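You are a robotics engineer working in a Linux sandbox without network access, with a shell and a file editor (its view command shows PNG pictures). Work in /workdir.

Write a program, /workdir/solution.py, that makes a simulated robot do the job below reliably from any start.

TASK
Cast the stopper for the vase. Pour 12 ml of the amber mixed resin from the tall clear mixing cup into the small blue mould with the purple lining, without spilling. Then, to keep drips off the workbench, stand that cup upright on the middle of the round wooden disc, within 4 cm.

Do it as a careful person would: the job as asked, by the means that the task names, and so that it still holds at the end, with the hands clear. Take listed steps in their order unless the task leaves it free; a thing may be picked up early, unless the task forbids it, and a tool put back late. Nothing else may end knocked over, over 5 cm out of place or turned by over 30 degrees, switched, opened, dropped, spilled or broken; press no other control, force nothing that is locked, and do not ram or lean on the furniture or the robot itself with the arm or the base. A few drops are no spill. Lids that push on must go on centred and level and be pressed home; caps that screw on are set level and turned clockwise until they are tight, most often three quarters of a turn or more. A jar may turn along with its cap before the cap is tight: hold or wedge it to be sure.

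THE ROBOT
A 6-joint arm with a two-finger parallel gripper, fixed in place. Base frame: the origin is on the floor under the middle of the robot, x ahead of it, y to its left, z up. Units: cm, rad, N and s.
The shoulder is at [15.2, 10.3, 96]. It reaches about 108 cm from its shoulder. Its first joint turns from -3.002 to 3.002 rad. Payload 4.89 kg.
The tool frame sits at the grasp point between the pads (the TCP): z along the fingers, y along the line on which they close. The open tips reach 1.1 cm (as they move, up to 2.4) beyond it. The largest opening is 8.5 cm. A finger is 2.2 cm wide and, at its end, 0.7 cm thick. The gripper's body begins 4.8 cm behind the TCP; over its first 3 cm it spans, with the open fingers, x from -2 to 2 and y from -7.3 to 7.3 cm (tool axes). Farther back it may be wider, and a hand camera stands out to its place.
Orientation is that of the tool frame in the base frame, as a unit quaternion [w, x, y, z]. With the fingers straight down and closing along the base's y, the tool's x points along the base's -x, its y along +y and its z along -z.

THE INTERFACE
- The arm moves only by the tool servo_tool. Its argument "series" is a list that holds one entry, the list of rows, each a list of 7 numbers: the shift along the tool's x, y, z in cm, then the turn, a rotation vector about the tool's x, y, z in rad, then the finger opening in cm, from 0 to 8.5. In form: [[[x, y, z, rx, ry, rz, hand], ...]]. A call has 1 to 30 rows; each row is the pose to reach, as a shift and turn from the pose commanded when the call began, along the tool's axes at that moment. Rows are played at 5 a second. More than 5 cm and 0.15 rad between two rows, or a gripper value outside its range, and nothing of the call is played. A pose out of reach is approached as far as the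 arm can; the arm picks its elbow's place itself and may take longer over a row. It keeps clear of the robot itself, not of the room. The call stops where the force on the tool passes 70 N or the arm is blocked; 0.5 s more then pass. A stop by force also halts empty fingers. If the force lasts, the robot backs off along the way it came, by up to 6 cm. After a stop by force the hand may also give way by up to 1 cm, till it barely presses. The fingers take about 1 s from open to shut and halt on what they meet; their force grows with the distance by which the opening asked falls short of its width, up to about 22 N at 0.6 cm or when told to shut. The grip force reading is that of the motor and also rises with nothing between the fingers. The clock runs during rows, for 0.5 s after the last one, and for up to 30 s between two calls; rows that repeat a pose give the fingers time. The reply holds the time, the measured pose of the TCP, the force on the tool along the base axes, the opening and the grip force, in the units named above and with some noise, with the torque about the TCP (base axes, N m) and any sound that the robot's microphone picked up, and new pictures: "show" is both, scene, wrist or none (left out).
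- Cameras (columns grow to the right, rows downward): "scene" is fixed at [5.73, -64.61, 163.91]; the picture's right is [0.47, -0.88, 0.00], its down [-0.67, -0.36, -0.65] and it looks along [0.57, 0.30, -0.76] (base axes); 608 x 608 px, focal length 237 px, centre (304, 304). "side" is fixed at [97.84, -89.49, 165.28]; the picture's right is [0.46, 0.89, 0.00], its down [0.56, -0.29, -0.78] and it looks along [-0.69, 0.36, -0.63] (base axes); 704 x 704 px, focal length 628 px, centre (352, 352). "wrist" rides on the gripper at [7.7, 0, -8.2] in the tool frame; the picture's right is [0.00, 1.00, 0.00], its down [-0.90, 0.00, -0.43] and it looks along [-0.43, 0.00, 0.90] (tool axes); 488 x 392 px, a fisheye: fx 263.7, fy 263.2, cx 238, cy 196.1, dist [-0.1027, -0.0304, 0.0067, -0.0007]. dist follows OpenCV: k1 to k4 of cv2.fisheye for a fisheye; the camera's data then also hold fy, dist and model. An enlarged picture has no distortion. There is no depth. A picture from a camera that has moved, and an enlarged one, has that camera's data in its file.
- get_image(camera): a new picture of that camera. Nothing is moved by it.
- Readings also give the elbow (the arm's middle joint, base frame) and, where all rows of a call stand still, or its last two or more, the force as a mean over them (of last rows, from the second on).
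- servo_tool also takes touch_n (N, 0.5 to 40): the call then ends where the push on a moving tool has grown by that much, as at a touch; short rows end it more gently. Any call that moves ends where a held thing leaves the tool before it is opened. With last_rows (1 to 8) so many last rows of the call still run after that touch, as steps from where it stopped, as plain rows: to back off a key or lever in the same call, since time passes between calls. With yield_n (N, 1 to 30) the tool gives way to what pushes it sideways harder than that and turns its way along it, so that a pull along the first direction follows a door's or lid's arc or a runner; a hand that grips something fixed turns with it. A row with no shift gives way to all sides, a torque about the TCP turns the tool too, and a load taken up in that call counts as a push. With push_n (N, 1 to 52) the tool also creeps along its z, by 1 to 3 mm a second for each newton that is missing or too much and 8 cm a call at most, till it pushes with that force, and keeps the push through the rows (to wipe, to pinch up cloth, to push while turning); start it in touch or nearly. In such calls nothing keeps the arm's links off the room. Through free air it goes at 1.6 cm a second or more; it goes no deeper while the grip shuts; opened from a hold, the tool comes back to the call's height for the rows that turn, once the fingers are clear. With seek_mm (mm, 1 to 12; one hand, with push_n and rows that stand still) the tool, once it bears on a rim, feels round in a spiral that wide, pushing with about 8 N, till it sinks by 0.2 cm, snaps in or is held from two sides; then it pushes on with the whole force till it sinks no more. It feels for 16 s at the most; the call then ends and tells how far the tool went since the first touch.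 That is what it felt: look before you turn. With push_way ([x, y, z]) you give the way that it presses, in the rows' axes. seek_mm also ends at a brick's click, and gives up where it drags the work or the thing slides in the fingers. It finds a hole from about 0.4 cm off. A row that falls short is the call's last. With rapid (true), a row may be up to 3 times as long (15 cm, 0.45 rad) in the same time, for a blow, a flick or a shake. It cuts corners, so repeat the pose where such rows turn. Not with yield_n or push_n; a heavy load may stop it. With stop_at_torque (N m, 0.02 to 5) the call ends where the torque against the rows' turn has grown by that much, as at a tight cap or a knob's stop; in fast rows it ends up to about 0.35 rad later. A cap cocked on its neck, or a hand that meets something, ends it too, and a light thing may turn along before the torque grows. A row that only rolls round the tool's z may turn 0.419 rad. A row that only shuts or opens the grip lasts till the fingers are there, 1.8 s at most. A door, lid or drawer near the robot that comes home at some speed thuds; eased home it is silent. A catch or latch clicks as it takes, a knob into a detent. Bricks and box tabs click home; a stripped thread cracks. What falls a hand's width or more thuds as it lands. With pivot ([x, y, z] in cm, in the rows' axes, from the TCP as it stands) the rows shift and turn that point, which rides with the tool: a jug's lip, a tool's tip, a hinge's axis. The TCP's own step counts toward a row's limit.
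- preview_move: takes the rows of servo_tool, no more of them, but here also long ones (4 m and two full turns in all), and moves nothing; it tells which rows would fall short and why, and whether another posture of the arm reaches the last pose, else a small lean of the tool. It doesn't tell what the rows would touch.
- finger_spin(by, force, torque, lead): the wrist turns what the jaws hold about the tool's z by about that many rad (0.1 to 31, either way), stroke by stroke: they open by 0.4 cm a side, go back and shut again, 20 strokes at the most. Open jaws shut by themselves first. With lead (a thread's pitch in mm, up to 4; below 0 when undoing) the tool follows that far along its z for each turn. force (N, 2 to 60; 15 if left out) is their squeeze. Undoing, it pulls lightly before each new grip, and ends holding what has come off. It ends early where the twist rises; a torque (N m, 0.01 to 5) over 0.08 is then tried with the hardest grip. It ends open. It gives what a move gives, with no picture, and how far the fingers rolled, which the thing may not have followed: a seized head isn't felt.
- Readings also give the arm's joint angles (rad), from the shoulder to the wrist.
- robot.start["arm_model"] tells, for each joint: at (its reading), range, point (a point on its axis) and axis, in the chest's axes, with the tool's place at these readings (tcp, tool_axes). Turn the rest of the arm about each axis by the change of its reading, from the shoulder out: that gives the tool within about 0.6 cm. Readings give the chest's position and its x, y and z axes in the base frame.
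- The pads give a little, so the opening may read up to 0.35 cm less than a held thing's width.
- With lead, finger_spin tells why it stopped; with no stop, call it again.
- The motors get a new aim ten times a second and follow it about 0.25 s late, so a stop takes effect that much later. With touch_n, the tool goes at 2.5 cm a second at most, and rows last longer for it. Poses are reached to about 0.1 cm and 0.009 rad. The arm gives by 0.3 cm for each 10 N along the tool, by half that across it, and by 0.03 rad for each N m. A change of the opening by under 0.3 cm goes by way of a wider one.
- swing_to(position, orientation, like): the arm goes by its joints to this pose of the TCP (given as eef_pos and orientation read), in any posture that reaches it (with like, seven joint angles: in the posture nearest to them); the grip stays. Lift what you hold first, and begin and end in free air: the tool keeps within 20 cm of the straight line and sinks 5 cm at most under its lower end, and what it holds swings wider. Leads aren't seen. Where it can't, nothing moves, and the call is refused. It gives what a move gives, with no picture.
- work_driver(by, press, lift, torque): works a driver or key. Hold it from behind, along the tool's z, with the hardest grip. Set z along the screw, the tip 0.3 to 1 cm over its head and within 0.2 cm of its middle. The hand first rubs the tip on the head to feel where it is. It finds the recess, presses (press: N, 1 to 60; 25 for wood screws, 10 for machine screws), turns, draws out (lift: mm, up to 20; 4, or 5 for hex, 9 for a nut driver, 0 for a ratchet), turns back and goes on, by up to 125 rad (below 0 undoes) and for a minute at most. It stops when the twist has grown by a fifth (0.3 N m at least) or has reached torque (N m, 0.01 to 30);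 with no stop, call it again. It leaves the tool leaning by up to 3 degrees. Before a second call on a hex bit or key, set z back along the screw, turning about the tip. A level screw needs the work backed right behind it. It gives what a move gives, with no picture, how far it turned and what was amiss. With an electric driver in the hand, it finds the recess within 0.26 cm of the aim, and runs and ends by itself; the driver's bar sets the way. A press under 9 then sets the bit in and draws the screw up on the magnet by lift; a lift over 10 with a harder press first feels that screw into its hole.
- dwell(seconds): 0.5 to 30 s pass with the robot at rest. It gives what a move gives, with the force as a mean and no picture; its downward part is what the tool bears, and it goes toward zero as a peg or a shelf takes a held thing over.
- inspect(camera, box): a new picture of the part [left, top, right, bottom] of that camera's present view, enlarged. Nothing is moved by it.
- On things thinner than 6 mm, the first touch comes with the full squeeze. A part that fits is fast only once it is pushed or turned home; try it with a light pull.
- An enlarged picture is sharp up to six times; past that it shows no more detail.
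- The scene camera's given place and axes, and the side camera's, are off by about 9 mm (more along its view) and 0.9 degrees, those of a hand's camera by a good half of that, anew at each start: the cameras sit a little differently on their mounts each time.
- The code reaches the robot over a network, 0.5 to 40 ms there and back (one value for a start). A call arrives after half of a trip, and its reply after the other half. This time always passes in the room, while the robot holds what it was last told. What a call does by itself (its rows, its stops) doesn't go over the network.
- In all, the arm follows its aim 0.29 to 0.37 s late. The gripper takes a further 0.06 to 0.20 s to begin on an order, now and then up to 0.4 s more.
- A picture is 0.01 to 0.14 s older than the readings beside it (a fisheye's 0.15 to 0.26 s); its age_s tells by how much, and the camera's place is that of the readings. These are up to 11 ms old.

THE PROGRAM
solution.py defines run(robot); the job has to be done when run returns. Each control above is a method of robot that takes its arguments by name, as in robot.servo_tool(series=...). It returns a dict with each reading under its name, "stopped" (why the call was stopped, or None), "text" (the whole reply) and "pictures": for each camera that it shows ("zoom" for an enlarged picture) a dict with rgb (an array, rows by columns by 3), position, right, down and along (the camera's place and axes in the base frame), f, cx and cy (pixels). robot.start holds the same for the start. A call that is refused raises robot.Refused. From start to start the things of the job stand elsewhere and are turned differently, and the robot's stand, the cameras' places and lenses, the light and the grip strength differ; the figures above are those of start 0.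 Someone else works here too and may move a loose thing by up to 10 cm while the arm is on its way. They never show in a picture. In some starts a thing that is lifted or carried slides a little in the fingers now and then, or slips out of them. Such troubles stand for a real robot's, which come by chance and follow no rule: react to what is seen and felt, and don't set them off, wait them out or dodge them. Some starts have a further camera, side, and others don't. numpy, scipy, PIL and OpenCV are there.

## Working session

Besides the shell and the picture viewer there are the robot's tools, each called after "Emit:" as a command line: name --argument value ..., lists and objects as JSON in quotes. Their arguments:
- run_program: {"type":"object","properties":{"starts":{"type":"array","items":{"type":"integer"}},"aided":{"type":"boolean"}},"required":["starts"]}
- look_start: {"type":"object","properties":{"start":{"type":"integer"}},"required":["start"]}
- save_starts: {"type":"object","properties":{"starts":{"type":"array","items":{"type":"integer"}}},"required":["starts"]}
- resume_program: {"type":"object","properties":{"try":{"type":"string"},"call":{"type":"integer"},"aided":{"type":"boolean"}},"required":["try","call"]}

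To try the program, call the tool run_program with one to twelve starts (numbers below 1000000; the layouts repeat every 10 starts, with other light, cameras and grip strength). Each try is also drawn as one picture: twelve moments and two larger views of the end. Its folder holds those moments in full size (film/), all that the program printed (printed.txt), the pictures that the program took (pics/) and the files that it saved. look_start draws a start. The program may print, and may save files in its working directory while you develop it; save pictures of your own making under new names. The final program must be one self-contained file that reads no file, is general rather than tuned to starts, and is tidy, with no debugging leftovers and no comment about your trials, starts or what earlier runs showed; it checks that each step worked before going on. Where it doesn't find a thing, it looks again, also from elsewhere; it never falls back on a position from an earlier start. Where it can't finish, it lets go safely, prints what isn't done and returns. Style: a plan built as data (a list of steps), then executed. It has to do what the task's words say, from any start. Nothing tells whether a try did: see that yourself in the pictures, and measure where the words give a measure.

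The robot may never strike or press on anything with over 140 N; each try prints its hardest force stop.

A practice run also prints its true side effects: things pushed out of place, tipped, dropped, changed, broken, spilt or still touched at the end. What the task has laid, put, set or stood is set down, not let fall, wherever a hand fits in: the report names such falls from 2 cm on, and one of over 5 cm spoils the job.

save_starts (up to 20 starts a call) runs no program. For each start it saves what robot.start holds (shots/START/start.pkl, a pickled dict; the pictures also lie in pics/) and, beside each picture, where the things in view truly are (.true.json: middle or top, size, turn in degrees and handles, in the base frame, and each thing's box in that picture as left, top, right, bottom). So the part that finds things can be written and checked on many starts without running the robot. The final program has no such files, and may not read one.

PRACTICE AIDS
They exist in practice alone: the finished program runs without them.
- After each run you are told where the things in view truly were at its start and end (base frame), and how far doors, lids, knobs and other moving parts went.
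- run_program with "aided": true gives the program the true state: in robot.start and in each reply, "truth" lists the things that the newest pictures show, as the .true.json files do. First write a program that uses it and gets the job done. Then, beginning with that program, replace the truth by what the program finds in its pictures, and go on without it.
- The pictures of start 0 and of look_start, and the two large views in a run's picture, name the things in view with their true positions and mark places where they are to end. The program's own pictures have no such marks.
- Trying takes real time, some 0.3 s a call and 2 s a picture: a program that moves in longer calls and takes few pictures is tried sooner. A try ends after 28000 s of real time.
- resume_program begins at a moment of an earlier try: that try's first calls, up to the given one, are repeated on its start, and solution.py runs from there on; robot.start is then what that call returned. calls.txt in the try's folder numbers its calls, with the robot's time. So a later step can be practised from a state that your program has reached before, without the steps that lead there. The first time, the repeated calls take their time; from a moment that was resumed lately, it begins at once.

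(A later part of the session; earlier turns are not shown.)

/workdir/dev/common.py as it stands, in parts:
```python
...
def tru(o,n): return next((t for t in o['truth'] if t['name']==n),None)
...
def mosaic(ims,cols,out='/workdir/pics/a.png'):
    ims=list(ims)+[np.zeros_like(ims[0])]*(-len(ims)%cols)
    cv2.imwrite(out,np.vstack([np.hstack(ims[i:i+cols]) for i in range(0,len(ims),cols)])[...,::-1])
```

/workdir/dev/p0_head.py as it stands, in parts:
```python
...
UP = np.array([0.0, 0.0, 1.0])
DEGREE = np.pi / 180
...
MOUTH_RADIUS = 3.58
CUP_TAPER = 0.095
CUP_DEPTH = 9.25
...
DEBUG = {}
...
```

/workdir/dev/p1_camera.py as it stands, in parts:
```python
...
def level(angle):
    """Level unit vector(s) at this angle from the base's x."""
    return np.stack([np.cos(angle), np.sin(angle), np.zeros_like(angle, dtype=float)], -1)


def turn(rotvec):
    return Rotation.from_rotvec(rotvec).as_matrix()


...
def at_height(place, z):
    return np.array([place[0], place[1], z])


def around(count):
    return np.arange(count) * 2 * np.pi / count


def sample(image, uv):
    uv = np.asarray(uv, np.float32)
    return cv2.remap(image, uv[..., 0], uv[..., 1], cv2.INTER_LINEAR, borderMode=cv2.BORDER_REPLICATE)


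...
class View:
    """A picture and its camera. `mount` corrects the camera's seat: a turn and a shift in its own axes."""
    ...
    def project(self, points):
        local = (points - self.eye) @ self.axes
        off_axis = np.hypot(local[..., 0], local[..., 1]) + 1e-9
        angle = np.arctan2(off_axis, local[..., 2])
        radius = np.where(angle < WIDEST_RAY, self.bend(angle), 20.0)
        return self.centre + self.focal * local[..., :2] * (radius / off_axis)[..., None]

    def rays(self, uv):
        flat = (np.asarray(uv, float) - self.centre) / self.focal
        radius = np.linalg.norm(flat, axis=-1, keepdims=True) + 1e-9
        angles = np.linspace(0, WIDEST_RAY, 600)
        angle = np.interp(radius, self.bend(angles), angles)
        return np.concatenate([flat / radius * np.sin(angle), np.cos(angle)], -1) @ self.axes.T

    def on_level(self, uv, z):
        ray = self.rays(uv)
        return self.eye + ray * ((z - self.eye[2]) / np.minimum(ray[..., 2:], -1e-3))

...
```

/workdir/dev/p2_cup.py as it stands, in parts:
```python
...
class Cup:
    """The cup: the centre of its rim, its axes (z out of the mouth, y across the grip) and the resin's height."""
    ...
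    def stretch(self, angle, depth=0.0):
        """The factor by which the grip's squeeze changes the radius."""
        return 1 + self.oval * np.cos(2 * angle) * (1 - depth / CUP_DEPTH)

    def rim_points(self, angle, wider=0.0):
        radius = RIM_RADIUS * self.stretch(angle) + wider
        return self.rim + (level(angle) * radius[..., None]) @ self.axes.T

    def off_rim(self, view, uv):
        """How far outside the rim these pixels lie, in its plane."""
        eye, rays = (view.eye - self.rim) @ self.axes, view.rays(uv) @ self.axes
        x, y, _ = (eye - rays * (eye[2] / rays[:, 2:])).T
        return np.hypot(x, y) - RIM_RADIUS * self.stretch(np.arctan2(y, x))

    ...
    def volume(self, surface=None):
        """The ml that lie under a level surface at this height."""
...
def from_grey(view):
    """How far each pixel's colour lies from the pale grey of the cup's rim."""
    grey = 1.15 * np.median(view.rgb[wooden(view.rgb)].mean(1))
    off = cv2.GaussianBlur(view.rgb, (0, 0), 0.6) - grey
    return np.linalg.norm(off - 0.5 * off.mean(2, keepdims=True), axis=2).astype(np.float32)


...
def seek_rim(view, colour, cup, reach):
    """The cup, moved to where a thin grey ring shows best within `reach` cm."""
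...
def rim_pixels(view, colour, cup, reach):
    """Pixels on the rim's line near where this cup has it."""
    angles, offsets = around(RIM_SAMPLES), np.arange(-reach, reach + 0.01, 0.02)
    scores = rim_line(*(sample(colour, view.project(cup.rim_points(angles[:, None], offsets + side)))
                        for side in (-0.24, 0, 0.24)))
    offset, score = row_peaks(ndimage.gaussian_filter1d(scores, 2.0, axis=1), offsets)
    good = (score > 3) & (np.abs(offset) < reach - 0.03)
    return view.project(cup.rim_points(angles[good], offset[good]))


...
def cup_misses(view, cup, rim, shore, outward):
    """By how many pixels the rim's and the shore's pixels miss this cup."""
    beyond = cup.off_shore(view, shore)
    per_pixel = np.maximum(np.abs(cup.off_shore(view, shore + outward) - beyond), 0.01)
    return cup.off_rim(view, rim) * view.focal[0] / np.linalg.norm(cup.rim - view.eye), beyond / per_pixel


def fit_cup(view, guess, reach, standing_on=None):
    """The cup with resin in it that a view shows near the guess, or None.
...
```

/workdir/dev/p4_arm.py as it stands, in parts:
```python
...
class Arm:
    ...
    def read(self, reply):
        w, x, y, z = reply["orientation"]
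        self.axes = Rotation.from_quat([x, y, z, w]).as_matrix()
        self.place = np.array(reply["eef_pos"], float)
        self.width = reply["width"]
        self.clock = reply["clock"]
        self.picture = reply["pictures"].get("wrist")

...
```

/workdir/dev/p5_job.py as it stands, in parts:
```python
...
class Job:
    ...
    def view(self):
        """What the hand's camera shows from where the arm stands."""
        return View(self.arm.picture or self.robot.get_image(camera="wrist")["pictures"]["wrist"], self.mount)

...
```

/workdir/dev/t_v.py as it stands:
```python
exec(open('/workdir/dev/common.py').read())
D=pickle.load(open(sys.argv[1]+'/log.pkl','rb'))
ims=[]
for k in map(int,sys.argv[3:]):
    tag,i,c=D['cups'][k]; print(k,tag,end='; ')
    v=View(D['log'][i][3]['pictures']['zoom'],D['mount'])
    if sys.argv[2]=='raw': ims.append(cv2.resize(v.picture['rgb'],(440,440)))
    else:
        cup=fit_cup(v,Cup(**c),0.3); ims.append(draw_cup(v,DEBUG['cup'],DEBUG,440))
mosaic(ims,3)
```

View /workdir/pics/a.png

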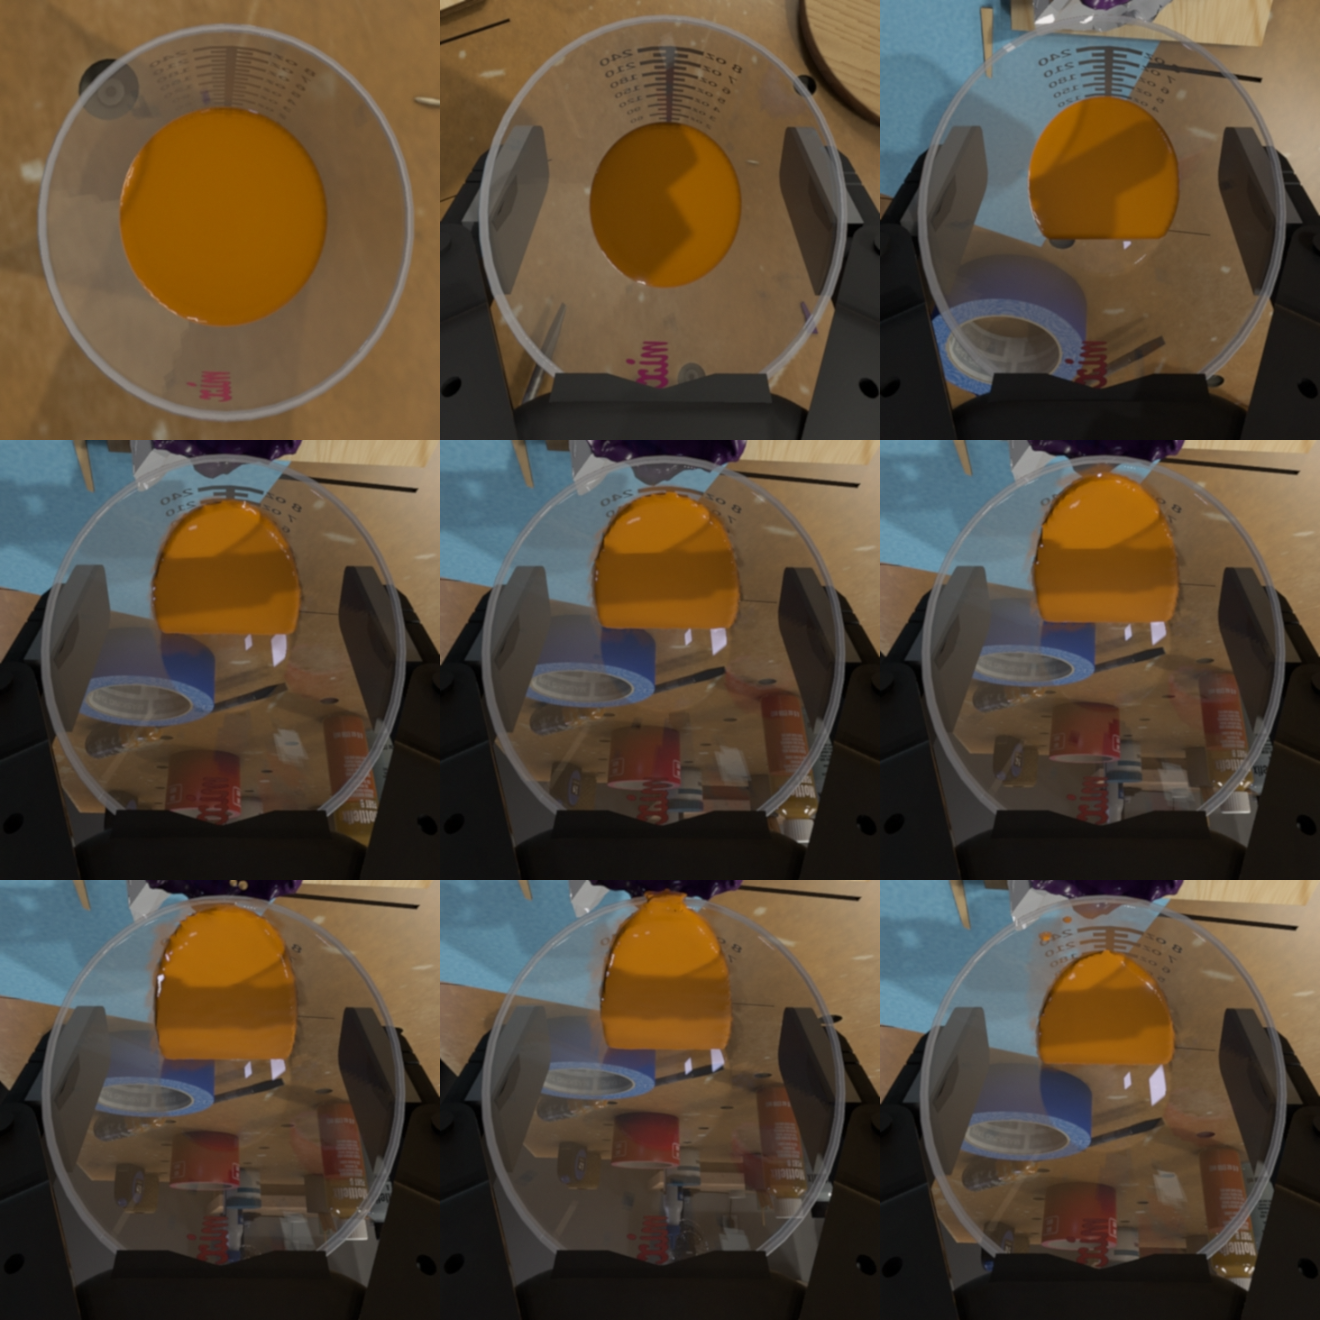

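```bash
cd /workdir && python3 dev/t_v.py runs/010_start20 raw 3 4 46 57 58 50 2 56 54
```

```text
3 preside; 4 prefoot; 46 mould62; 57 postside; 58 postfoot; 50 mould35; 2 prefoot; 56 postfoot; 54 post2; 
```

View /workdir/pics/a.png

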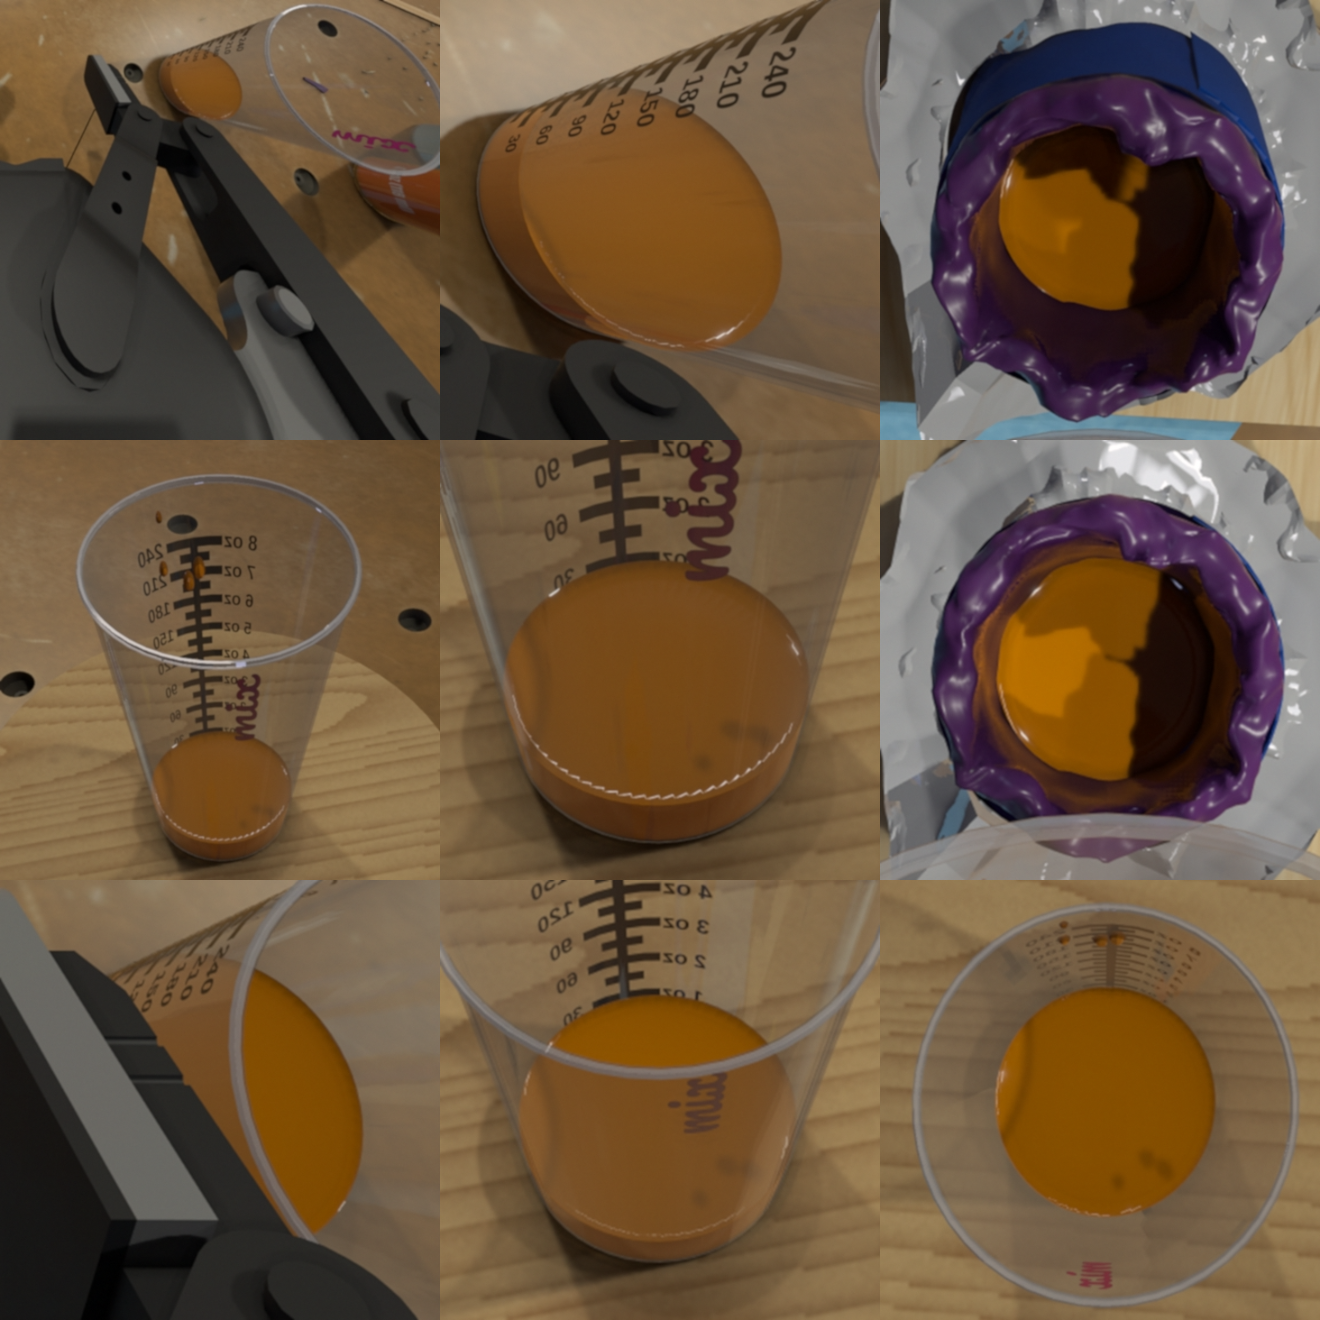

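```bash
cd /workdir && cat > dev/t_unwrap.py <<'E'
exec(open('/workdir/dev/common.py').read())
D=pickle.load(open('runs/010_start20/log.pkl','rb'))
def V(k): return View(D['log'][D['cups'][k][1]][3]['pictures']['zoom'],D['mount'])
ims=[]
for ks,foot,z0 in (((0,1,3),4,90.),((53,54,55,57),58,91.8)):
    c=Cup(**D['cups'][ks[1]][2]); c=replace(c,rim=at_height(c.rim,z0+9.42),axes=np.eye(3))
    P=[]
    for k in ks:
        v=V(k); col=from_grey(v); g=seek_rim(v,col,c,0.5); P.append((v,rim_pixels(v,col,g,0.25)))
    def res(x):
        return np.concatenate([np.linalg.norm(v.on_level(uv,x[2])[:,:2]-x[:2],axis=1)-x[3] for v,uv in P])
    r=least_squares(res,[*c.rim,3.65],loss='cauchy',f_scale=0.02); x=r.x
    print(np.round(x,3).tolist(),np.median(np.abs(r.fun)),[len(p[1]) for p in P])
    for k,zs in ((foot,np.arange(3.0,-0.5,-0.01)),(ks[-1],np.arange(10,-0.5,-0.03))):
        a=np.radians(np.arange(-90,20,0.18))-(0 if z0==90 else np.radians(20))
        R=3.62-(9.45-zs)*0.09
        G=at_height(x,z0)+level(a)[None]*R[:,None,None]+UP*zs[:,None,None]
        im=np.clip(sample(V(k).rgb,V(k).project(G))*1.5,0,255).astype(np.uint8)
        for j,z in enumerate(zs):
            if j%50==0: cv2.line(im,(0,j),(25,j),(255,255,255)); cv2.putText(im,'%.1f'%z,(28,j+4),0,0.4,(255,255,255))
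        ims.append(im)
mosaic([ims[0],ims[2],ims[1],ims[3]],2)
E
python3 dev/t_unwrap.py
```

```text
[24.773, -56.743, 99.366, 3.756] 0.0370802050757435 [120, 83, 107]Traceback (most recent call last):
  File "/workdir/dev/t_unwrap.py", line 9, in <module>
    v=V(k); col=from_grey(v); g=seek_rim(v,col,c,0.5); P.append((v,rim_pixels(v,col,g,0.25)))
  File "/workdir/dev/t_unwrap.py", line 3, in V
    def V(k): return View(D['log'][D['cups'][k][1]][3]['pictures']['zoom'],D['mount'])
                          ~~~~~~~~~~~~~~~~~~~~~~~~~~~~~~~~~~~~~~~~^^^^^^^^
KeyError: 'zoom'
```

View /workdir/pics/a.png

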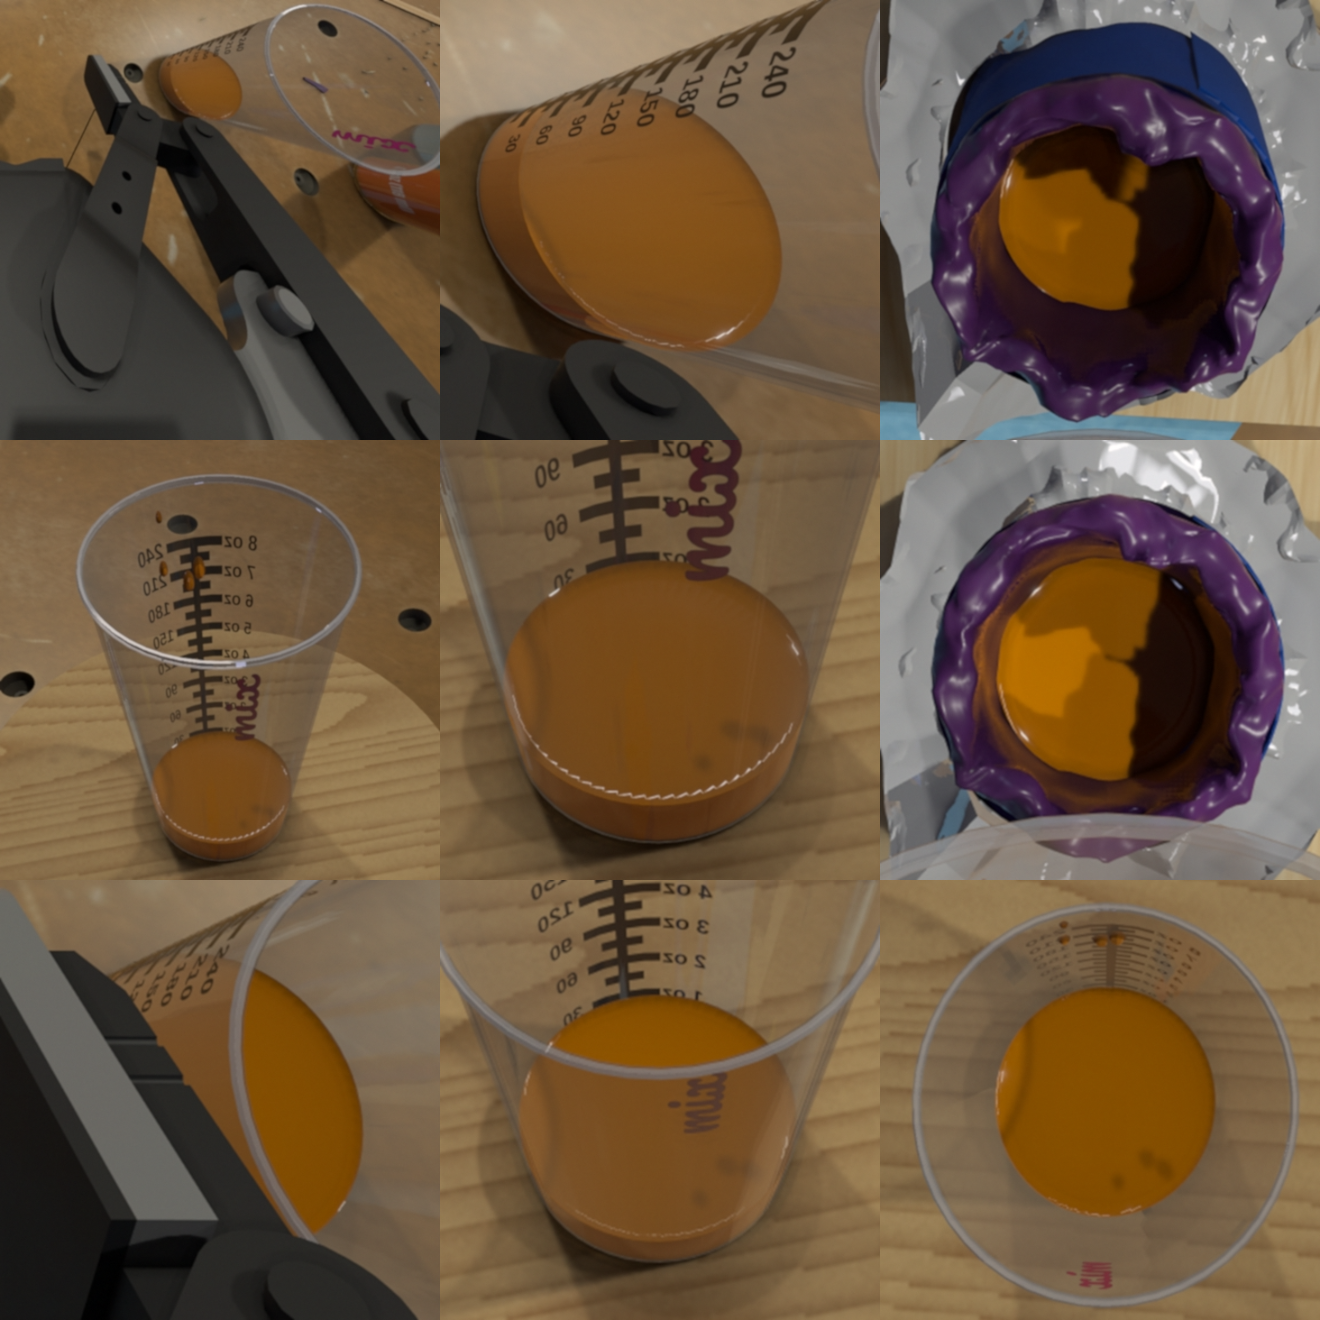

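```bash
cd /workdir && sed -i "s/^def V(k): return View(D\['log'\]\[D\['cups'\]\[k\]\[1\]\]/def V(k): return View(D['log'][D['cups'][k][1]-(k==53)]/" dev/t_unwrap.py && python3 dev/t_unwrap.py
```

```text
[24.773, -56.743, 99.366, 3.756] 0.0370802050757435 [120, 83, 107]
[30.96, -82.584, 101.052, 3.755] 0.019232431205621126 [120, 120, 120, 120]
```

View /workdir/pics/a.png

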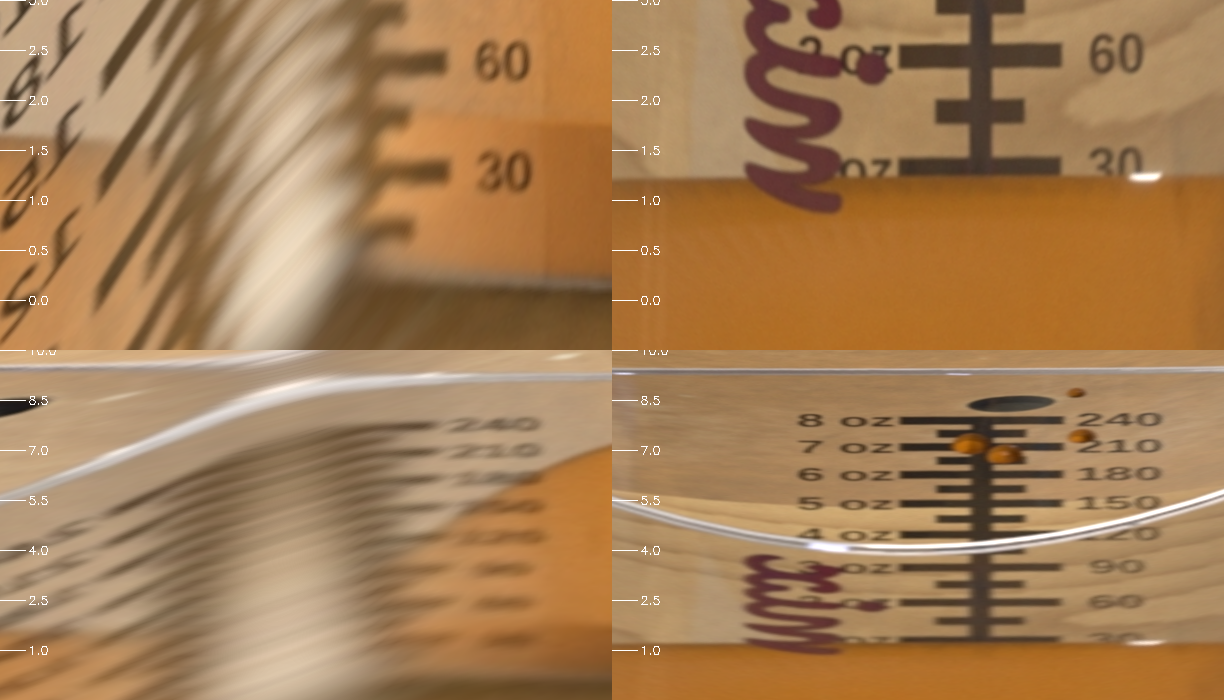

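```bash
cd /workdir && sed -i 's/^RIM_RADIUS = .*/RIM_RADIUS = 3.75/; s/^MOUTH_RADIUS = .*/MOUTH_RADIUS = 3.68/; s/^CUP_TAPER = .*/CUP_TAPER = 0.1/; s/^CUP_DEPTH = .*/CUP_DEPTH = 9.3/' dev/p0_head.py && sed -i 's/gaussian_filter1d(scores, 2.0, axis=1)/gaussian_filter1d(scores, 3.0, axis=1)/' dev/p2_cup.py && cat > dev/t_glob.py <<'E'
exec(open('/workdir/dev/common.py').read())
D=pickle.load(open(sys.argv[1]+'/log.pkl','rb'))
F=[]
for tag,i,c in D['cups']:
    if tag=='post': i-=1
    if 'side' in tag or 'foot' in tag or 'mould' in tag: continue
    v=View(D['log'][i][3]['pictures']['zoom'],D['mount'])
    st={'pre':90.,'post':91.8,'post2':91.8}.get(tag)
    cup=fit_cup(v,Cup(**c),0.3,standing_on=st)
    if st: print(tag,cup.rim,cup.volume()); continue
    t=tru(D['log'][i][3],'mixing cup') if 'truth' in D['log'][i][3] else None
    F.append(dict(tag=tag,v=v,cup=cup,rim=DEBUG['rim'],shore=DEBUG['shore'],out=DEBUG['outward'],tt=t and t['tilt']))
def local(f): return (f['cup'].rim-f['v'].eye)@f['v'].axes, f['v'].axes.T@f['cup'].axes
p0,A0=local(F[0])
def mk(f,x,s): return Cup(f['v'].eye+f['v'].axes@(p0+x[:3]),f['v'].axes@A0@turn([x[3],x[4],0]),s,x[5])
x=np.array([0,0,0,0,0,F[0]['cup'].oval])
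for f in F:
    p,A=local(f); v=f['v']
    c=mk(f,x,f['cup'].surface)
    z=((v.on_level(f['shore'],c.surface)-c.rim)@c.axes)
    floor=(f['out'][:,1]>0.97)&(np.abs(z[:,1])<1.7)
    def vol(m):
        if m.sum()<4: return 0
        r=least_squares(lambda s:cup_misses(v,mk(f,x,s[0]),f['rim'][:1],f['shore'][m],f['out'][m])[1],[c.surface],loss='cauchy')
        return mk(f,x,r.x[0]).volume()
    print('%5s'%f['tag'],f['tt'],'%.2f'%(c.tilt/DEGREE),'free',(p-p0)@A0,(A0.T@A[:,2])[:2]/DEGREE,'%.3f %.1f'%(f['cup'].oval,f['cup'].volume()),'fixed all %.1f floor %.2f tip %.1f'%(vol(floor|True),vol(floor),vol(f['out'][:,1]<-0.7)))
E
python3 dev/t_glob.py runs/010_start20
```

```text
pre [ 24.82 -56.8   99.21] 36.94263532975168
post [ 31.03 -82.59 101.1 ] 25.99460904194869
post2 [ 30.95 -82.58 101.09] 25.472610321850272
   t0 0 0.27 free [0. 0. 0.] [-0. -0.] 0.018 33.2 fixed all 33.7 floor 42.25 tip 37.4
  t20 20 20.16 free [ 0.02 -0.01 -0.  ] [ 0.73 -0.08] 0.017 31.9 fixed all 34.6 floor 43.94 tip 37.6
  t35 34 34.42 free [ 0.02 -0.02 -0.  ] [ 0.67 -1.01] 0.017 41.2 fixed all 41.5 floor 41.74 tip 36.7
  t45 45 45.03 free [ 0.04  0.01 -0.03] [1.51 0.43] 0.014 39.7 fixed all 41.8 floor 42.08 tip 36.7
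  t55 54 54.13 free [0.11 0.   0.02] [ 3.18 -0.01] 0.018 36.6 fixed all 41.7 floor 42.22 tip 37.7
  t62 62 62.01 free [ 0.07 -0.01  0.04] [ 2.72 -0.44] 0.022 29.8 fixed all 32.6 floor 35.81 tip 32.6
  t66 65 64.88 free [0.01 0.   0.03] [1.6  0.37] 0.023 30.9 fixed all 32.8 floor 35.87 tip 32.7
  t68 66 66.60 free [-0.06 -0.01  0.12] [0.81 0.2 ] 0.035 31.5 fixed all 32.5 floor 36.34 tip 32.2Traceback (most recent call last):
  File "/workdir/dev/t_glob.py", line 18, in <module>
    p,A=local(f); v=f['v']
        ~~~~~^^^
  File "/workdir/dev/t_glob.py", line 13, in local
    def local(f): return (f['cup'].rim-f['v'].eye)@f['v'].axes, f['v'].axes.T@f['cup'].axes
                          ^^^^^^^^^^^^
AttributeError: 'NoneType' object has no attribute 'rim'
```

```bash
cd /workdir && sed -i "s/    cup=fit_cup(v,Cup(\*\*c),0.3,standing_on=st)/    fit_cup(v,Cup(**c),0.3,standing_on=st); cup=DEBUG['cup']/" dev/t_glob.py && python3 dev/t_glob.py runs/010_start20 | tail -n +12
```

```text
 pour 67 67.09 free [-0.13 -0.02  0.13] [-0.16 -0.  ] 0.034 32.5 fixed all 32.1 floor 36.57 tip 30.3
 pour 67 67.57 free [-0.12 -0.01  0.17] [0.16 0.15] 0.037 31.8 fixed all 31.8 floor 36.45 tip 30.6
 pour 67 67.56 free [-0.05 -0.01  0.06] [0.37 0.02] 0.027 30.9 fixed all 31.1 floor 34.01 tip 30.5
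 pour 68 68.03 free [-0.05 -0.02  0.09] [ 1.08 -0.13] 0.030 30.5 fixed all 32.1 floor 35.80 tip 32.0
 pour 68 68.50 free [-0.07 -0.02  0.11] [ 0.84 -0.1 ] 0.032 30.8 fixed all 31.9 floor 35.98 tip 31.9
 pour 68 68.96 free [-0.19 -0.01  0.25] [-0.15  0.1 ] 0.041 31.8 fixed all 30.3 floor 38.11 tip 29.6
 pour 68 68.97 free [-0.14 -0.01  0.23] [0.49 0.12] 0.041 30.5 fixed all 30.7 floor 37.03 tip 30.5
 pour 69 69.45 free [-0.09 -0.02  0.16] [ 0.79 -0.17] 0.035 29.3 fixed all 30.4 floor 35.10 tip 30.3
 pour 69 69.93 free [-0.11 -0.01  0.16] [-0.08  0.08] 0.035 31.1 fixed all 31.1 floor 34.89 tip 28.9
 pour 69 69.92 free [-0.15 -0.    0.19] [-0.47  0.24] 0.037 31.5 fixed all 31.5 floor 35.18 tip 28.9
 pour 70 70.42 free [-0.15 -0.    0.19] [-0.48  0.2 ] 0.037 31.4 fixed all 31.6 floor 35.19 tip 28.1
 pour 70 70.89 free [-0.11 -0.01  0.18] [ 0.22 -0.02] 0.036 30.5 fixed all 31.2 floor 35.35 tip 30.8
 pour 71 71.36 free [-0.16 -0.    0.25] [0.05 0.09] 0.042 30.1 fixed all 29.9 floor 36.05 tip 29.4
 pour 71 71.36 free [-0.16 -0.01  0.25] [0.04 0.04] 0.042 29.8 fixed all 29.0 floor 36.17 tip 28.9
 pour 71 71.84 free [-0.18 -0.01  0.26] [-0.23  0.07] 0.044 30.1 fixed all 28.5 floor 36.11 tip 28.4
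 pour 72 72.30 free [-0.19 -0.01  0.28] [-0.51  0.03] 0.045 30.5 fixed all 28.1 floor 35.86 tip 27.9
 pour 72 72.78 free [-0.12 -0.02  0.13] [-0.39  0.02] 0.034 30.4 fixed all 29.6 floor 33.83 tip 27.3
 pour 72 72.80 free [-0.13 -0.01  0.17] [-0.33  0.09] 0.037 30.2 fixed all 29.4 floor 34.05 tip 28.4
 pour 72 73.25 free [-0.14 -0.    0.18] [-0.66  0.2 ] 0.036 30.6 fixed all 29.3 floor 33.72 tip 27.6
 pour 73 73.75 free [-0.17 -0.01  0.19] [-1.05  0.21] 0.038 31.1 fixed all 30.2 floor 34.41 tip 26.6
 pour 73 73.75 free [-0.17 -0.02  0.24] [-0.25 -0.14] 0.043 29.2 fixed all 28.8 floor 35.01 tip 27.8
 pour 73 74.22 free [-0.13 -0.01  0.18] [-0.13 -0.16] 0.037 28.8 fixed all 28.5 floor 33.34 tip 27.7
 pour 74 74.71 free [-0.17 -0.01  0.24] [-0.26 -0.23] 0.042 27.2 fixed all 27.1 floor 32.48 tip 24.1
 pour 74 75.17 free [-0.23 -0.01  0.31] [-0.72  0.02] 0.049 25.5 fixed all 22.9 floor 31.36 tip 22.7
 pour 74 75.17 free [-0.2   0.01  0.26] [-0.33  0.04] 0.050 24.6 fixed all 23.6 floor 30.78 tip 22.9
 pour 75 75.65 free [-0.16 -0.01  0.24] [-0.28 -0.32] 0.043 23.6 fixed all 23.2 floor 28.41 tip 20.4
 pour 75 76.13 free [-0.06 -0.02  0.06] [-0.91 -0.37] 0.026 23.6 fixed all 21.5 floor 27.29 tip 20.2
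 pour 76 76.63 free [-0.02  0.    0.03] [-1.08 -0.21] 0.020 22.4 fixed all 20.3 floor 0.00 tip 18.7
 pour 75 76.63 free [-0.02  0.    0.03] [-1.01 -0.14] 0.019 21.2 fixed all 19.6 floor 23.78 tip 17.7
  b68 67 68.53 free [0.02 0.   0.03] [0.51 0.09] 0.021 21.6 fixed all 22.4 floor 22.57 tip 22.9
  b68 67 67.99 free [ 0.01 -0.    0.03] [0.27 0.09] 0.022 22.9 fixed all 23.3 floor 23.42 tip 23.4
  b66 64 65.34 free [0.01 0.   0.03] [0.24 0.06] 0.021 23.4 fixed all 23.7 floor 24.00 tip 23.1
  b62 61 62.28 free [0.01 0.01 0.02] [0.13 0.2 ] 0.019 23.6 fixed all 23.6 floor 23.64 tip 23.7
  b55 53 54.81 free [0.05 0.01 0.03] [0.84 0.09] 0.018 27.7 fixed all 28.4 floor 28.54 tip 29.3
  b45 43 44.75 free [ 0.01 -0.02 -0.02] [-0.45 -0.89] 0.014 29.6 fixed all 28.5 floor 28.58 tip 31.2
  b35 34 35.68 free [-0.03 -0.01 -0.06] [-1.15 -0.78] 0.009 30.0 fixed all 28.9 floor 28.90 tip 33.3
  b20 20 21.68 free [ 0.01 -0.01 -0.01] [-0.97 -0.27] 0.015 25.8 fixed all 25.5 floor 25.84 tip 37.2
   b0 1 0.96 free [ 0.01 -0.01  0.02] [-0.82 -0.18] 0.018 22.3 fixed all 14.6 floor 12.68 tip 41.9
```

```bash
cd /workdir && cat > dev/t_strip.py <<'E'
exec(open('/workdir/dev/common.py').read())
D=pickle.load(open(sys.argv[1]+'/log.pkl','rb'))
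def V(k): return View(D['log'][D['cups'][k][1]][3]['pictures']['zoom'],D['mount'])
v0=V(5); c0=fit_cup(v0,Cup(**D['cups'][5][2]),0.3)
ims=[]
for k in map(int,sys.argv[2:]):
    v=V(k); c=replace(c0,rim=v.eye+v.axes@((c0.rim-v0.eye)@v0.axes),axes=v.axes@v0.axes.T@c0.axes)
    a=around(1300)-np.pi; off=np.arange(0.5,-0.5,-0.01)
    im=np.clip(sample(v.rgb,v.project(c.rim_points(a[None],off[:,None])))*1.6,0,255).astype(np.uint8)
    fit_cup(v,Cup(**D['cups'][k][2]),0.3)
    uv=DEBUG['rim']; eye, rays = (v.eye - c.rim) @ c.axes, v.rays(uv) @ c.axes
    x, y, _ = (eye - rays * (eye[2] / rays[:, 2:])).T
    for aa,oo in zip(np.arctan2(y,x),c.off_rim(v,uv)): cv2.circle(im,(int((aa+np.pi)/2/np.pi*1300),int(round(50-oo*100))),1,(0,255,0),-1)
    ims.append(im)
mosaic(ims,1)
E
python3 dev/t_strip.py runs/010_start20 5 7 9 10 18 28 36 40 50
```

```text
(no output)
```

View /workdir/pics/a.png

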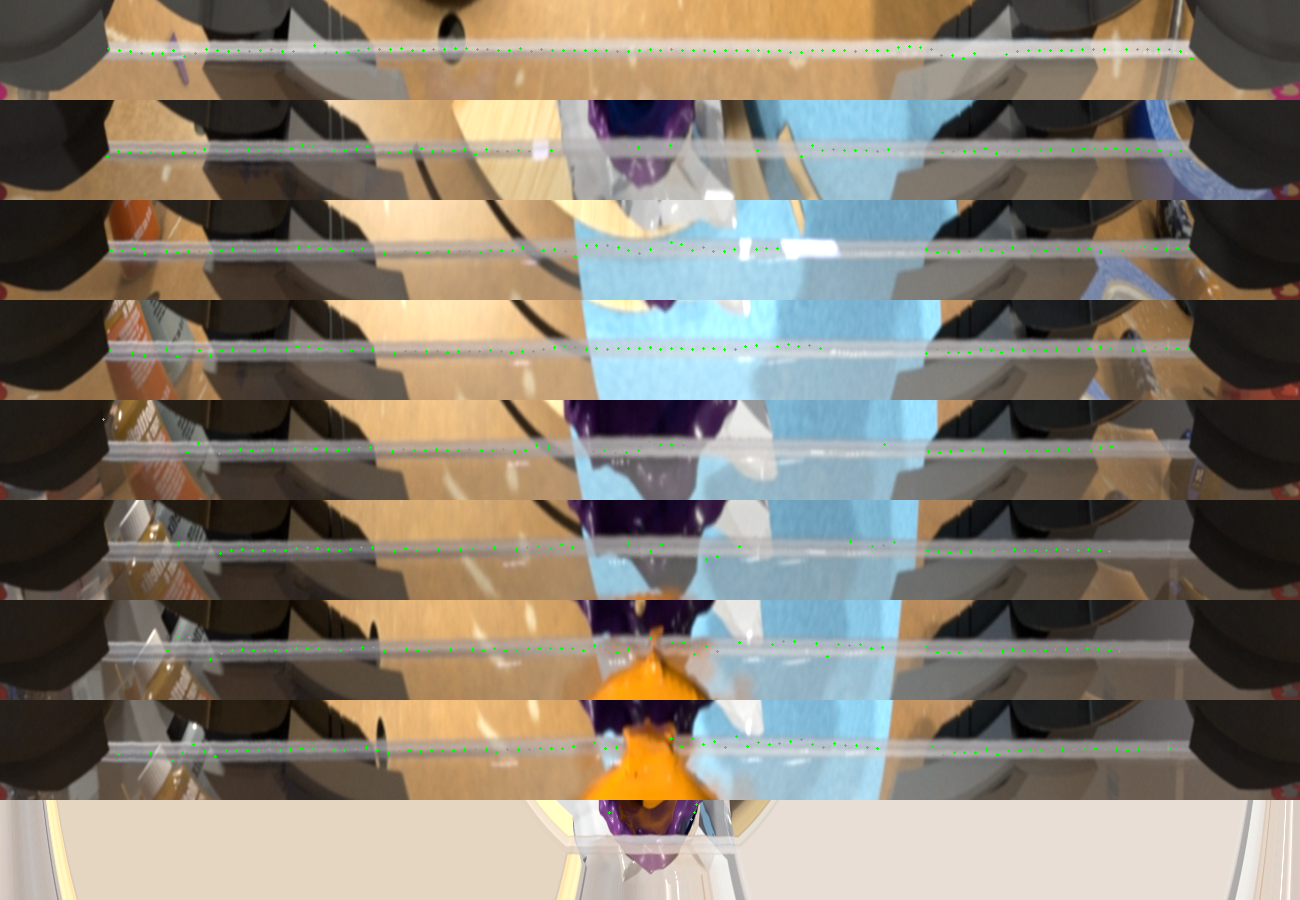

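```bash
cd /workdir && cat > dev/t_glob2.py <<'E'
exec(open('/workdir/dev/common.py').read())
D=pickle.load(open(sys.argv[1]+'/log.pkl','rb'))
F=[]
for tag,i,c in D['cups']:
    if tag=='post': i-=1
    if tag not in 'pre post post2 t0 t20 t35 t45 t55 b55 b45 b35 b20 b0'.split(): continue
    v=View(D['log'][i][3]['pictures']['zoom'],D['mount'])
    fit_cup(v,Cup(**c),0.3); cup=DEBUG['cup']
    F.append(dict(tag=tag,v=v,cup=cup,rim=DEBUG['rim'],shore=DEBUG['shore'],out=DEBUG['outward']))
G={}
def off_shore(self, view, uv):
    x, y, z = ((view.on_level(uv, self.surface+G['men']) - self.rim) @ self.axes).T
    k=self.oval*(1+(G['share']-1)*(-z/CUP_DEPTH))
    wall = (MOUTH_RADIUS + CUP_TAPER * z) * (1 + k*(np.cos(2*np.arctan2(y, x))-G['shrink']))-G['gap']
    return np.maximum(np.hypot(x, y) - wall, -z - CUP_DEPTH+G['fgap'])
Cup.off_shore=off_shore
names=['share','shrink','gap','fgap','men']
def mk(f,x):
    c=f['cup']; return Cup(c.rim+x[:3],c.axes@turn([x[3],x[4],0]),c.surface+x[5],(c.oval+x[6])*(f['tag'][0]!='p'))
def res(X,w):
    G.update(zip(names,X)); out=[]
    for j,f in enumerate(F):
        c=mk(f,X[7+7*j:14+7*j]); a,b=cup_misses(f['v'],c,f['rim'],f['shore'],f['out']); f['r']=(a,b); f['c']=c
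        out+=[a,b,[w*(c.volume()-X[5+(f['tag'][0]=='b' or f['tag'][:2]=='po')])]*9]
    out.append(X[:5]*PRI)
    return np.concatenate(out)
for PRI in (np.array([0,0,0,0,0]),np.array([0,100,0,0,1000])):
    X=np.zeros(7+7*len(F)); X[:7]=[.5,0,0,0,0,40,28]
    r=least_squares(res,X,args=(1,),loss='soft_l1',x_scale='jac',max_nfev=25); res(r.x,1)
    print({k:round(x,3) for k,x in G.items()},r.x[5:7],r.cost)
    for j,f in enumerate(F):
        q=least_squares(lambda x:np.concatenate(cup_misses(f['v'],mk(f,x),f['rim'],f['shore'],f['out'])),r.x[7+7*j:14+7*j],loss='soft_l1',x_scale='jac')
        c=mk(f,q.x); v=f['v']
        print(f['tag'],'%.2f V %.2f oval %.4f'%(c.tilt/DEGREE,c.volume(),c.oval),(c.rim-v.eye)@v.axes,c.rim[2].round(2),(v.axes.T@c.axes[:,2])[:2]/DEGREE,[round(float(np.median(np.abs(a))),2) for a in f['r']])
E
python3 dev/t_glob2.py runs/010_start20
```

```text
{'share': np.float64(1.102), 'shrink': np.float64(0.285), 'gap': np.float64(0.013), 'fgap': np.float64(-0.19), 'men': np.float64(-0.07)} [39.56 28.5 ] 1253.811726627031
pre 0.35 V 39.90 oval 0.0000 [ 0.12  6.8  20.28] 99.21 [  0.08 -18.66] [0.22, 0.32]
t0 0.40 V 39.44 oval 0.0177 [-0.09  2.66  9.2 ] 114.01 [ -0.05 -19.07] [0.32, 0.12]
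t20 20.49 V 39.87 oval 0.0178 [-0.09  2.66  9.19] 109.9 [  0.01 -19.23] [0.64, 0.21]
t35 34.98 V 39.18 oval 0.0179 [-0.09  2.64  9.2 ] 106.78 [ -0.04 -19.45] [0.64, 0.32]
t45 45.36 V 39.41 oval 0.0168 [-0.09  2.68  9.21] 105.15 [ -0.05 -19.23] [0.64, 0.25]
t55 54.57 V 39.74 oval 0.0178 [-0.09  2.66  9.19] 103.77 [ -0.03 -19.34] [0.61, 0.39]
b55 54.19 V 28.86 oval 0.0179 [-0.09  2.66  9.18] 103.65 [  0.01 -18.34] [0.54, 0.26]
b45 43.88 V 28.46 oval 0.0179 [-0.09  2.67  9.2 ] 105.15 [  0.05 -18.1 ] [0.7, 0.29]
b35 34.74 V 28.10 oval 0.0170 [-0.09  2.66  9.19] 106.74 [ -0.01 -18.03] [0.71, 0.22]
b20 20.69 V 28.64 oval 0.0170 [-0.09  2.66  9.19] 109.84 [  0.08 -17.99] [0.68, 0.21]
b0 0.62 V 28.84 oval 0.0179 [-0.08  2.66  9.18] 113.98 [  0.06 -17.81] [0.43, 0.17]
post 0.32 V 28.37 oval 0.0000 [-0.05  4.79 15.71] 101.1 [  0.33 -17.07] [0.15, 0.38]
post2 0.30 V 28.24 oval 0.0000 [-0.15  7.67 25.28] 101.09 [  0.37 -17.09] [0.17, 0.35]
{'share': np.float64(1.141), 'shrink': np.float64(0.005), 'gap': np.float64(-0.004), 'fgap': np.float64(-0.316), 'men': np.float64(-0.0)} [34.8 24.2] 1259.9415074363226
pre 0.35 V 35.84 oval -0.0000 [ 0.12  6.8  20.28] 99.21 [  0.08 -18.65] [0.21, 0.35]
t0 0.37 V 34.39 oval 0.0175 [-0.09  2.66  9.2 ] 114.01 [ -0.04 -19.04] [0.31, 0.13]
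t20 20.46 V 34.71 oval 0.0176 [-0.09  2.66  9.19] 109.9 [  0.01 -19.2 ] [0.65, 0.22]
t35 34.99 V 34.13 oval 0.0187 [-0.09  2.64  9.2 ] 106.78 [ -0.03 -19.47] [0.68, 0.33]
t45 45.33 V 34.76 oval 0.0163 [-0.09  2.68  9.21] 105.15 [ -0.05 -19.2 ] [0.66, 0.25]
t55 54.58 V 35.16 oval 0.0174 [-0.09  2.66  9.19] 103.76 [ -0.02 -19.34] [0.68, 0.38]
b55 54.21 V 24.95 oval 0.0177 [-0.09  2.66  9.18] 103.65 [  0.02 -18.35] [0.55, 0.26]
b45 43.88 V 24.41 oval 0.0177 [-0.09  2.67  9.2 ] 105.15 [  0.05 -18.1 ] [0.7, 0.29]
b35 34.74 V 23.77 oval 0.0173 [-0.09  2.66  9.19] 106.74 [ -0.   -18.03] [0.7, 0.24]
b20 20.67 V 23.65 oval 0.0167 [-0.09  2.66  9.19] 109.84 [  0.08 -17.97] [0.72, 0.17]
b0 0.63 V 23.85 oval 0.0177 [-0.08  2.66  9.18] 113.98 [  0.06 -17.79] [0.42, 0.15]
post 0.32 V 24.60 oval -0.0000 [-0.05  4.79 15.71] 101.1 [  0.33 -17.07] [0.14, 0.41]
post2 0.30 V 24.12 oval -0.0000 [-0.15  7.67 25.28] 101.09 [  0.37 -17.09] [0.17, 0.37]
```

```bash
cd /workdir && python3 - <<'E'
s=open('dev/t_glob2.py').read()
i=s.index("G={}"); j=s.index("def mk(")
s=s[:i]+'''G=globals()
Cup.stretch=lambda self,angle: 1+self.oval*(np.cos(2*angle)-SHRINK)
def off_shore(self, view, uv):
    x, y, z = ((view.on_level(uv, self.surface+MEN) - self.rim) @ self.axes).T
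    wall = (MOUTH_RADIUS + CUP_TAPER * z) * self.stretch(np.arctan2(y, x))
    return np.maximum(np.hypot(x, y) - wall, -z - CUP_DEPTH)
Cup.off_shore=off_shore
names=['SHRINK','MOUTH_RADIUS','CUP_TAPER','CUP_DEPTH','MEN']
X0=np.array([0.3,3.68,0.1,9.4,0])
'''+s[j:]
s=s.replace("X[:5]*PRI","(X[:5]-X0)*PRI").replace("X[:7]=[.5,0,0,0,0,40,28]","X[:7]=[*X0,40,28]").replace("np.array([0,100,0,0,1000])","np.array([0,0,0,0,10000])")
open('dev/t_glob3.py','w').write(s)
E
python3 dev/t_glob3.py runs/010_start20 2>&1 | sed 's/^{.*SHRINK/{SHRINK/' | cut -c1-250
```

```text
Traceback (most recent call last):
  File "/workdir/dev/t_glob3.py", line 31, in <module>
    print({k:round(x,3) for k,x in G.items()},r.x[5:7],r.cost)
             ~~~~~^^^^^
TypeError: type str doesn't define __round__ method
```

```bash
cd /workdir && sed -i 's/{k:round(x,3) for k,x in G.items()}/{k:round(float(G[k]),3) for k in names}/' dev/t_glob3.py && python3 dev/t_glob3.py runs/010_start20 2>&1 | cut -c1-140 | awk '/SHRINK/{print;next}{printf "%s %s; ",$1,$4}'
```

```text
{'SHRINK': 1.249, 'MOUTH_RADIUS': 3.601, 'CUP_TAPER': 0.096, 'CUP_DEPTH': 9.255, 'MEN': -0.154} [44.57 33.32] 1254.126204923314
pre 44.72; t0 44.27; t20 44.95; t35 44.36; t45 44.38; t55 44.88; b55 33.37; b45 33.03; b35 33.04; b20 33.88; b0 33.87; post 32.82; post2 33.51; {'SHRINK': 1.71, 'MOUTH_RADIUS': 3.577, 'CUP_TAPER': 0.096, 'CUP_DEPTH': 9.11, 'MEN': -0.0} [39.3  28.62] 1255.924648481719
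pre 39.62; t0 39.47; t20 39.89; t35 38.95; t45 38.92; t55 39.32; b55 28.74; b45 28.47; b35 28.39; b20 29.05; b0 29.32; post 27.70; post2 28.85; 
```

```bash
cd /workdir && sed -i 's/^for PRI in .*/for PRI in (np.array([1e3,1e4,1e5,0,0]),np.array([1e3,1e4,1e5,0,1e4]),np.array([1e3,0,1e5,0,1e4])):/' dev/t_glob3.py && python3 dev/t_glob3.py runs/010_start20 2>&1 | cut -c1-140 | awk '/SHRINK/{print "";print;next}{printf "%s %s; ",$1,$4}'
```

```text
{'SHRINK': 0.3, 'MOUTH_RADIUS': 3.68, 'CUP_TAPER': 0.1, 'CUP_DEPTH': 9.577, 'MEN': -0.313} [51.03 39.11] 1259.4166263892134
pre 51.15; t0 50.23; t20 51.13; t35 51.07; t45 51.09; t55 51.36; b55 38.77; b45 38.60; b35 38.81; b20 39.78; b0 39.48; post 39.62; post2 39.20; 
{'SHRINK': 0.3, 'MOUTH_RADIUS': 3.68, 'CUP_TAPER': 0.1, 'CUP_DEPTH': 9.558, 'MEN': -0.0} [41.11 30.17] 1280.9920922664141
pre 42.39; t0 41.48; t20 41.79; t35 40.97; t45 40.48; t55 39.98; b55 29.13; b45 29.48; b35 29.75; b20 30.69; b0 30.95; post 31.09; post2 30.68; 
{'SHRINK': 0.3, 'MOUTH_RADIUS': 3.715, 'CUP_TAPER': 0.1, 'CUP_DEPTH': 9.706, 'MEN': -0.0} [41.93 30.59] 1272.977607084661
pre 42.21; t0 42.50; t20 42.86; t35 41.89; t45 41.45; t55 40.99; b55 29.85; b45 30.18; b35 30.44; b20 31.48; b0 31.73; post 31.13; post2 29.95; 
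```

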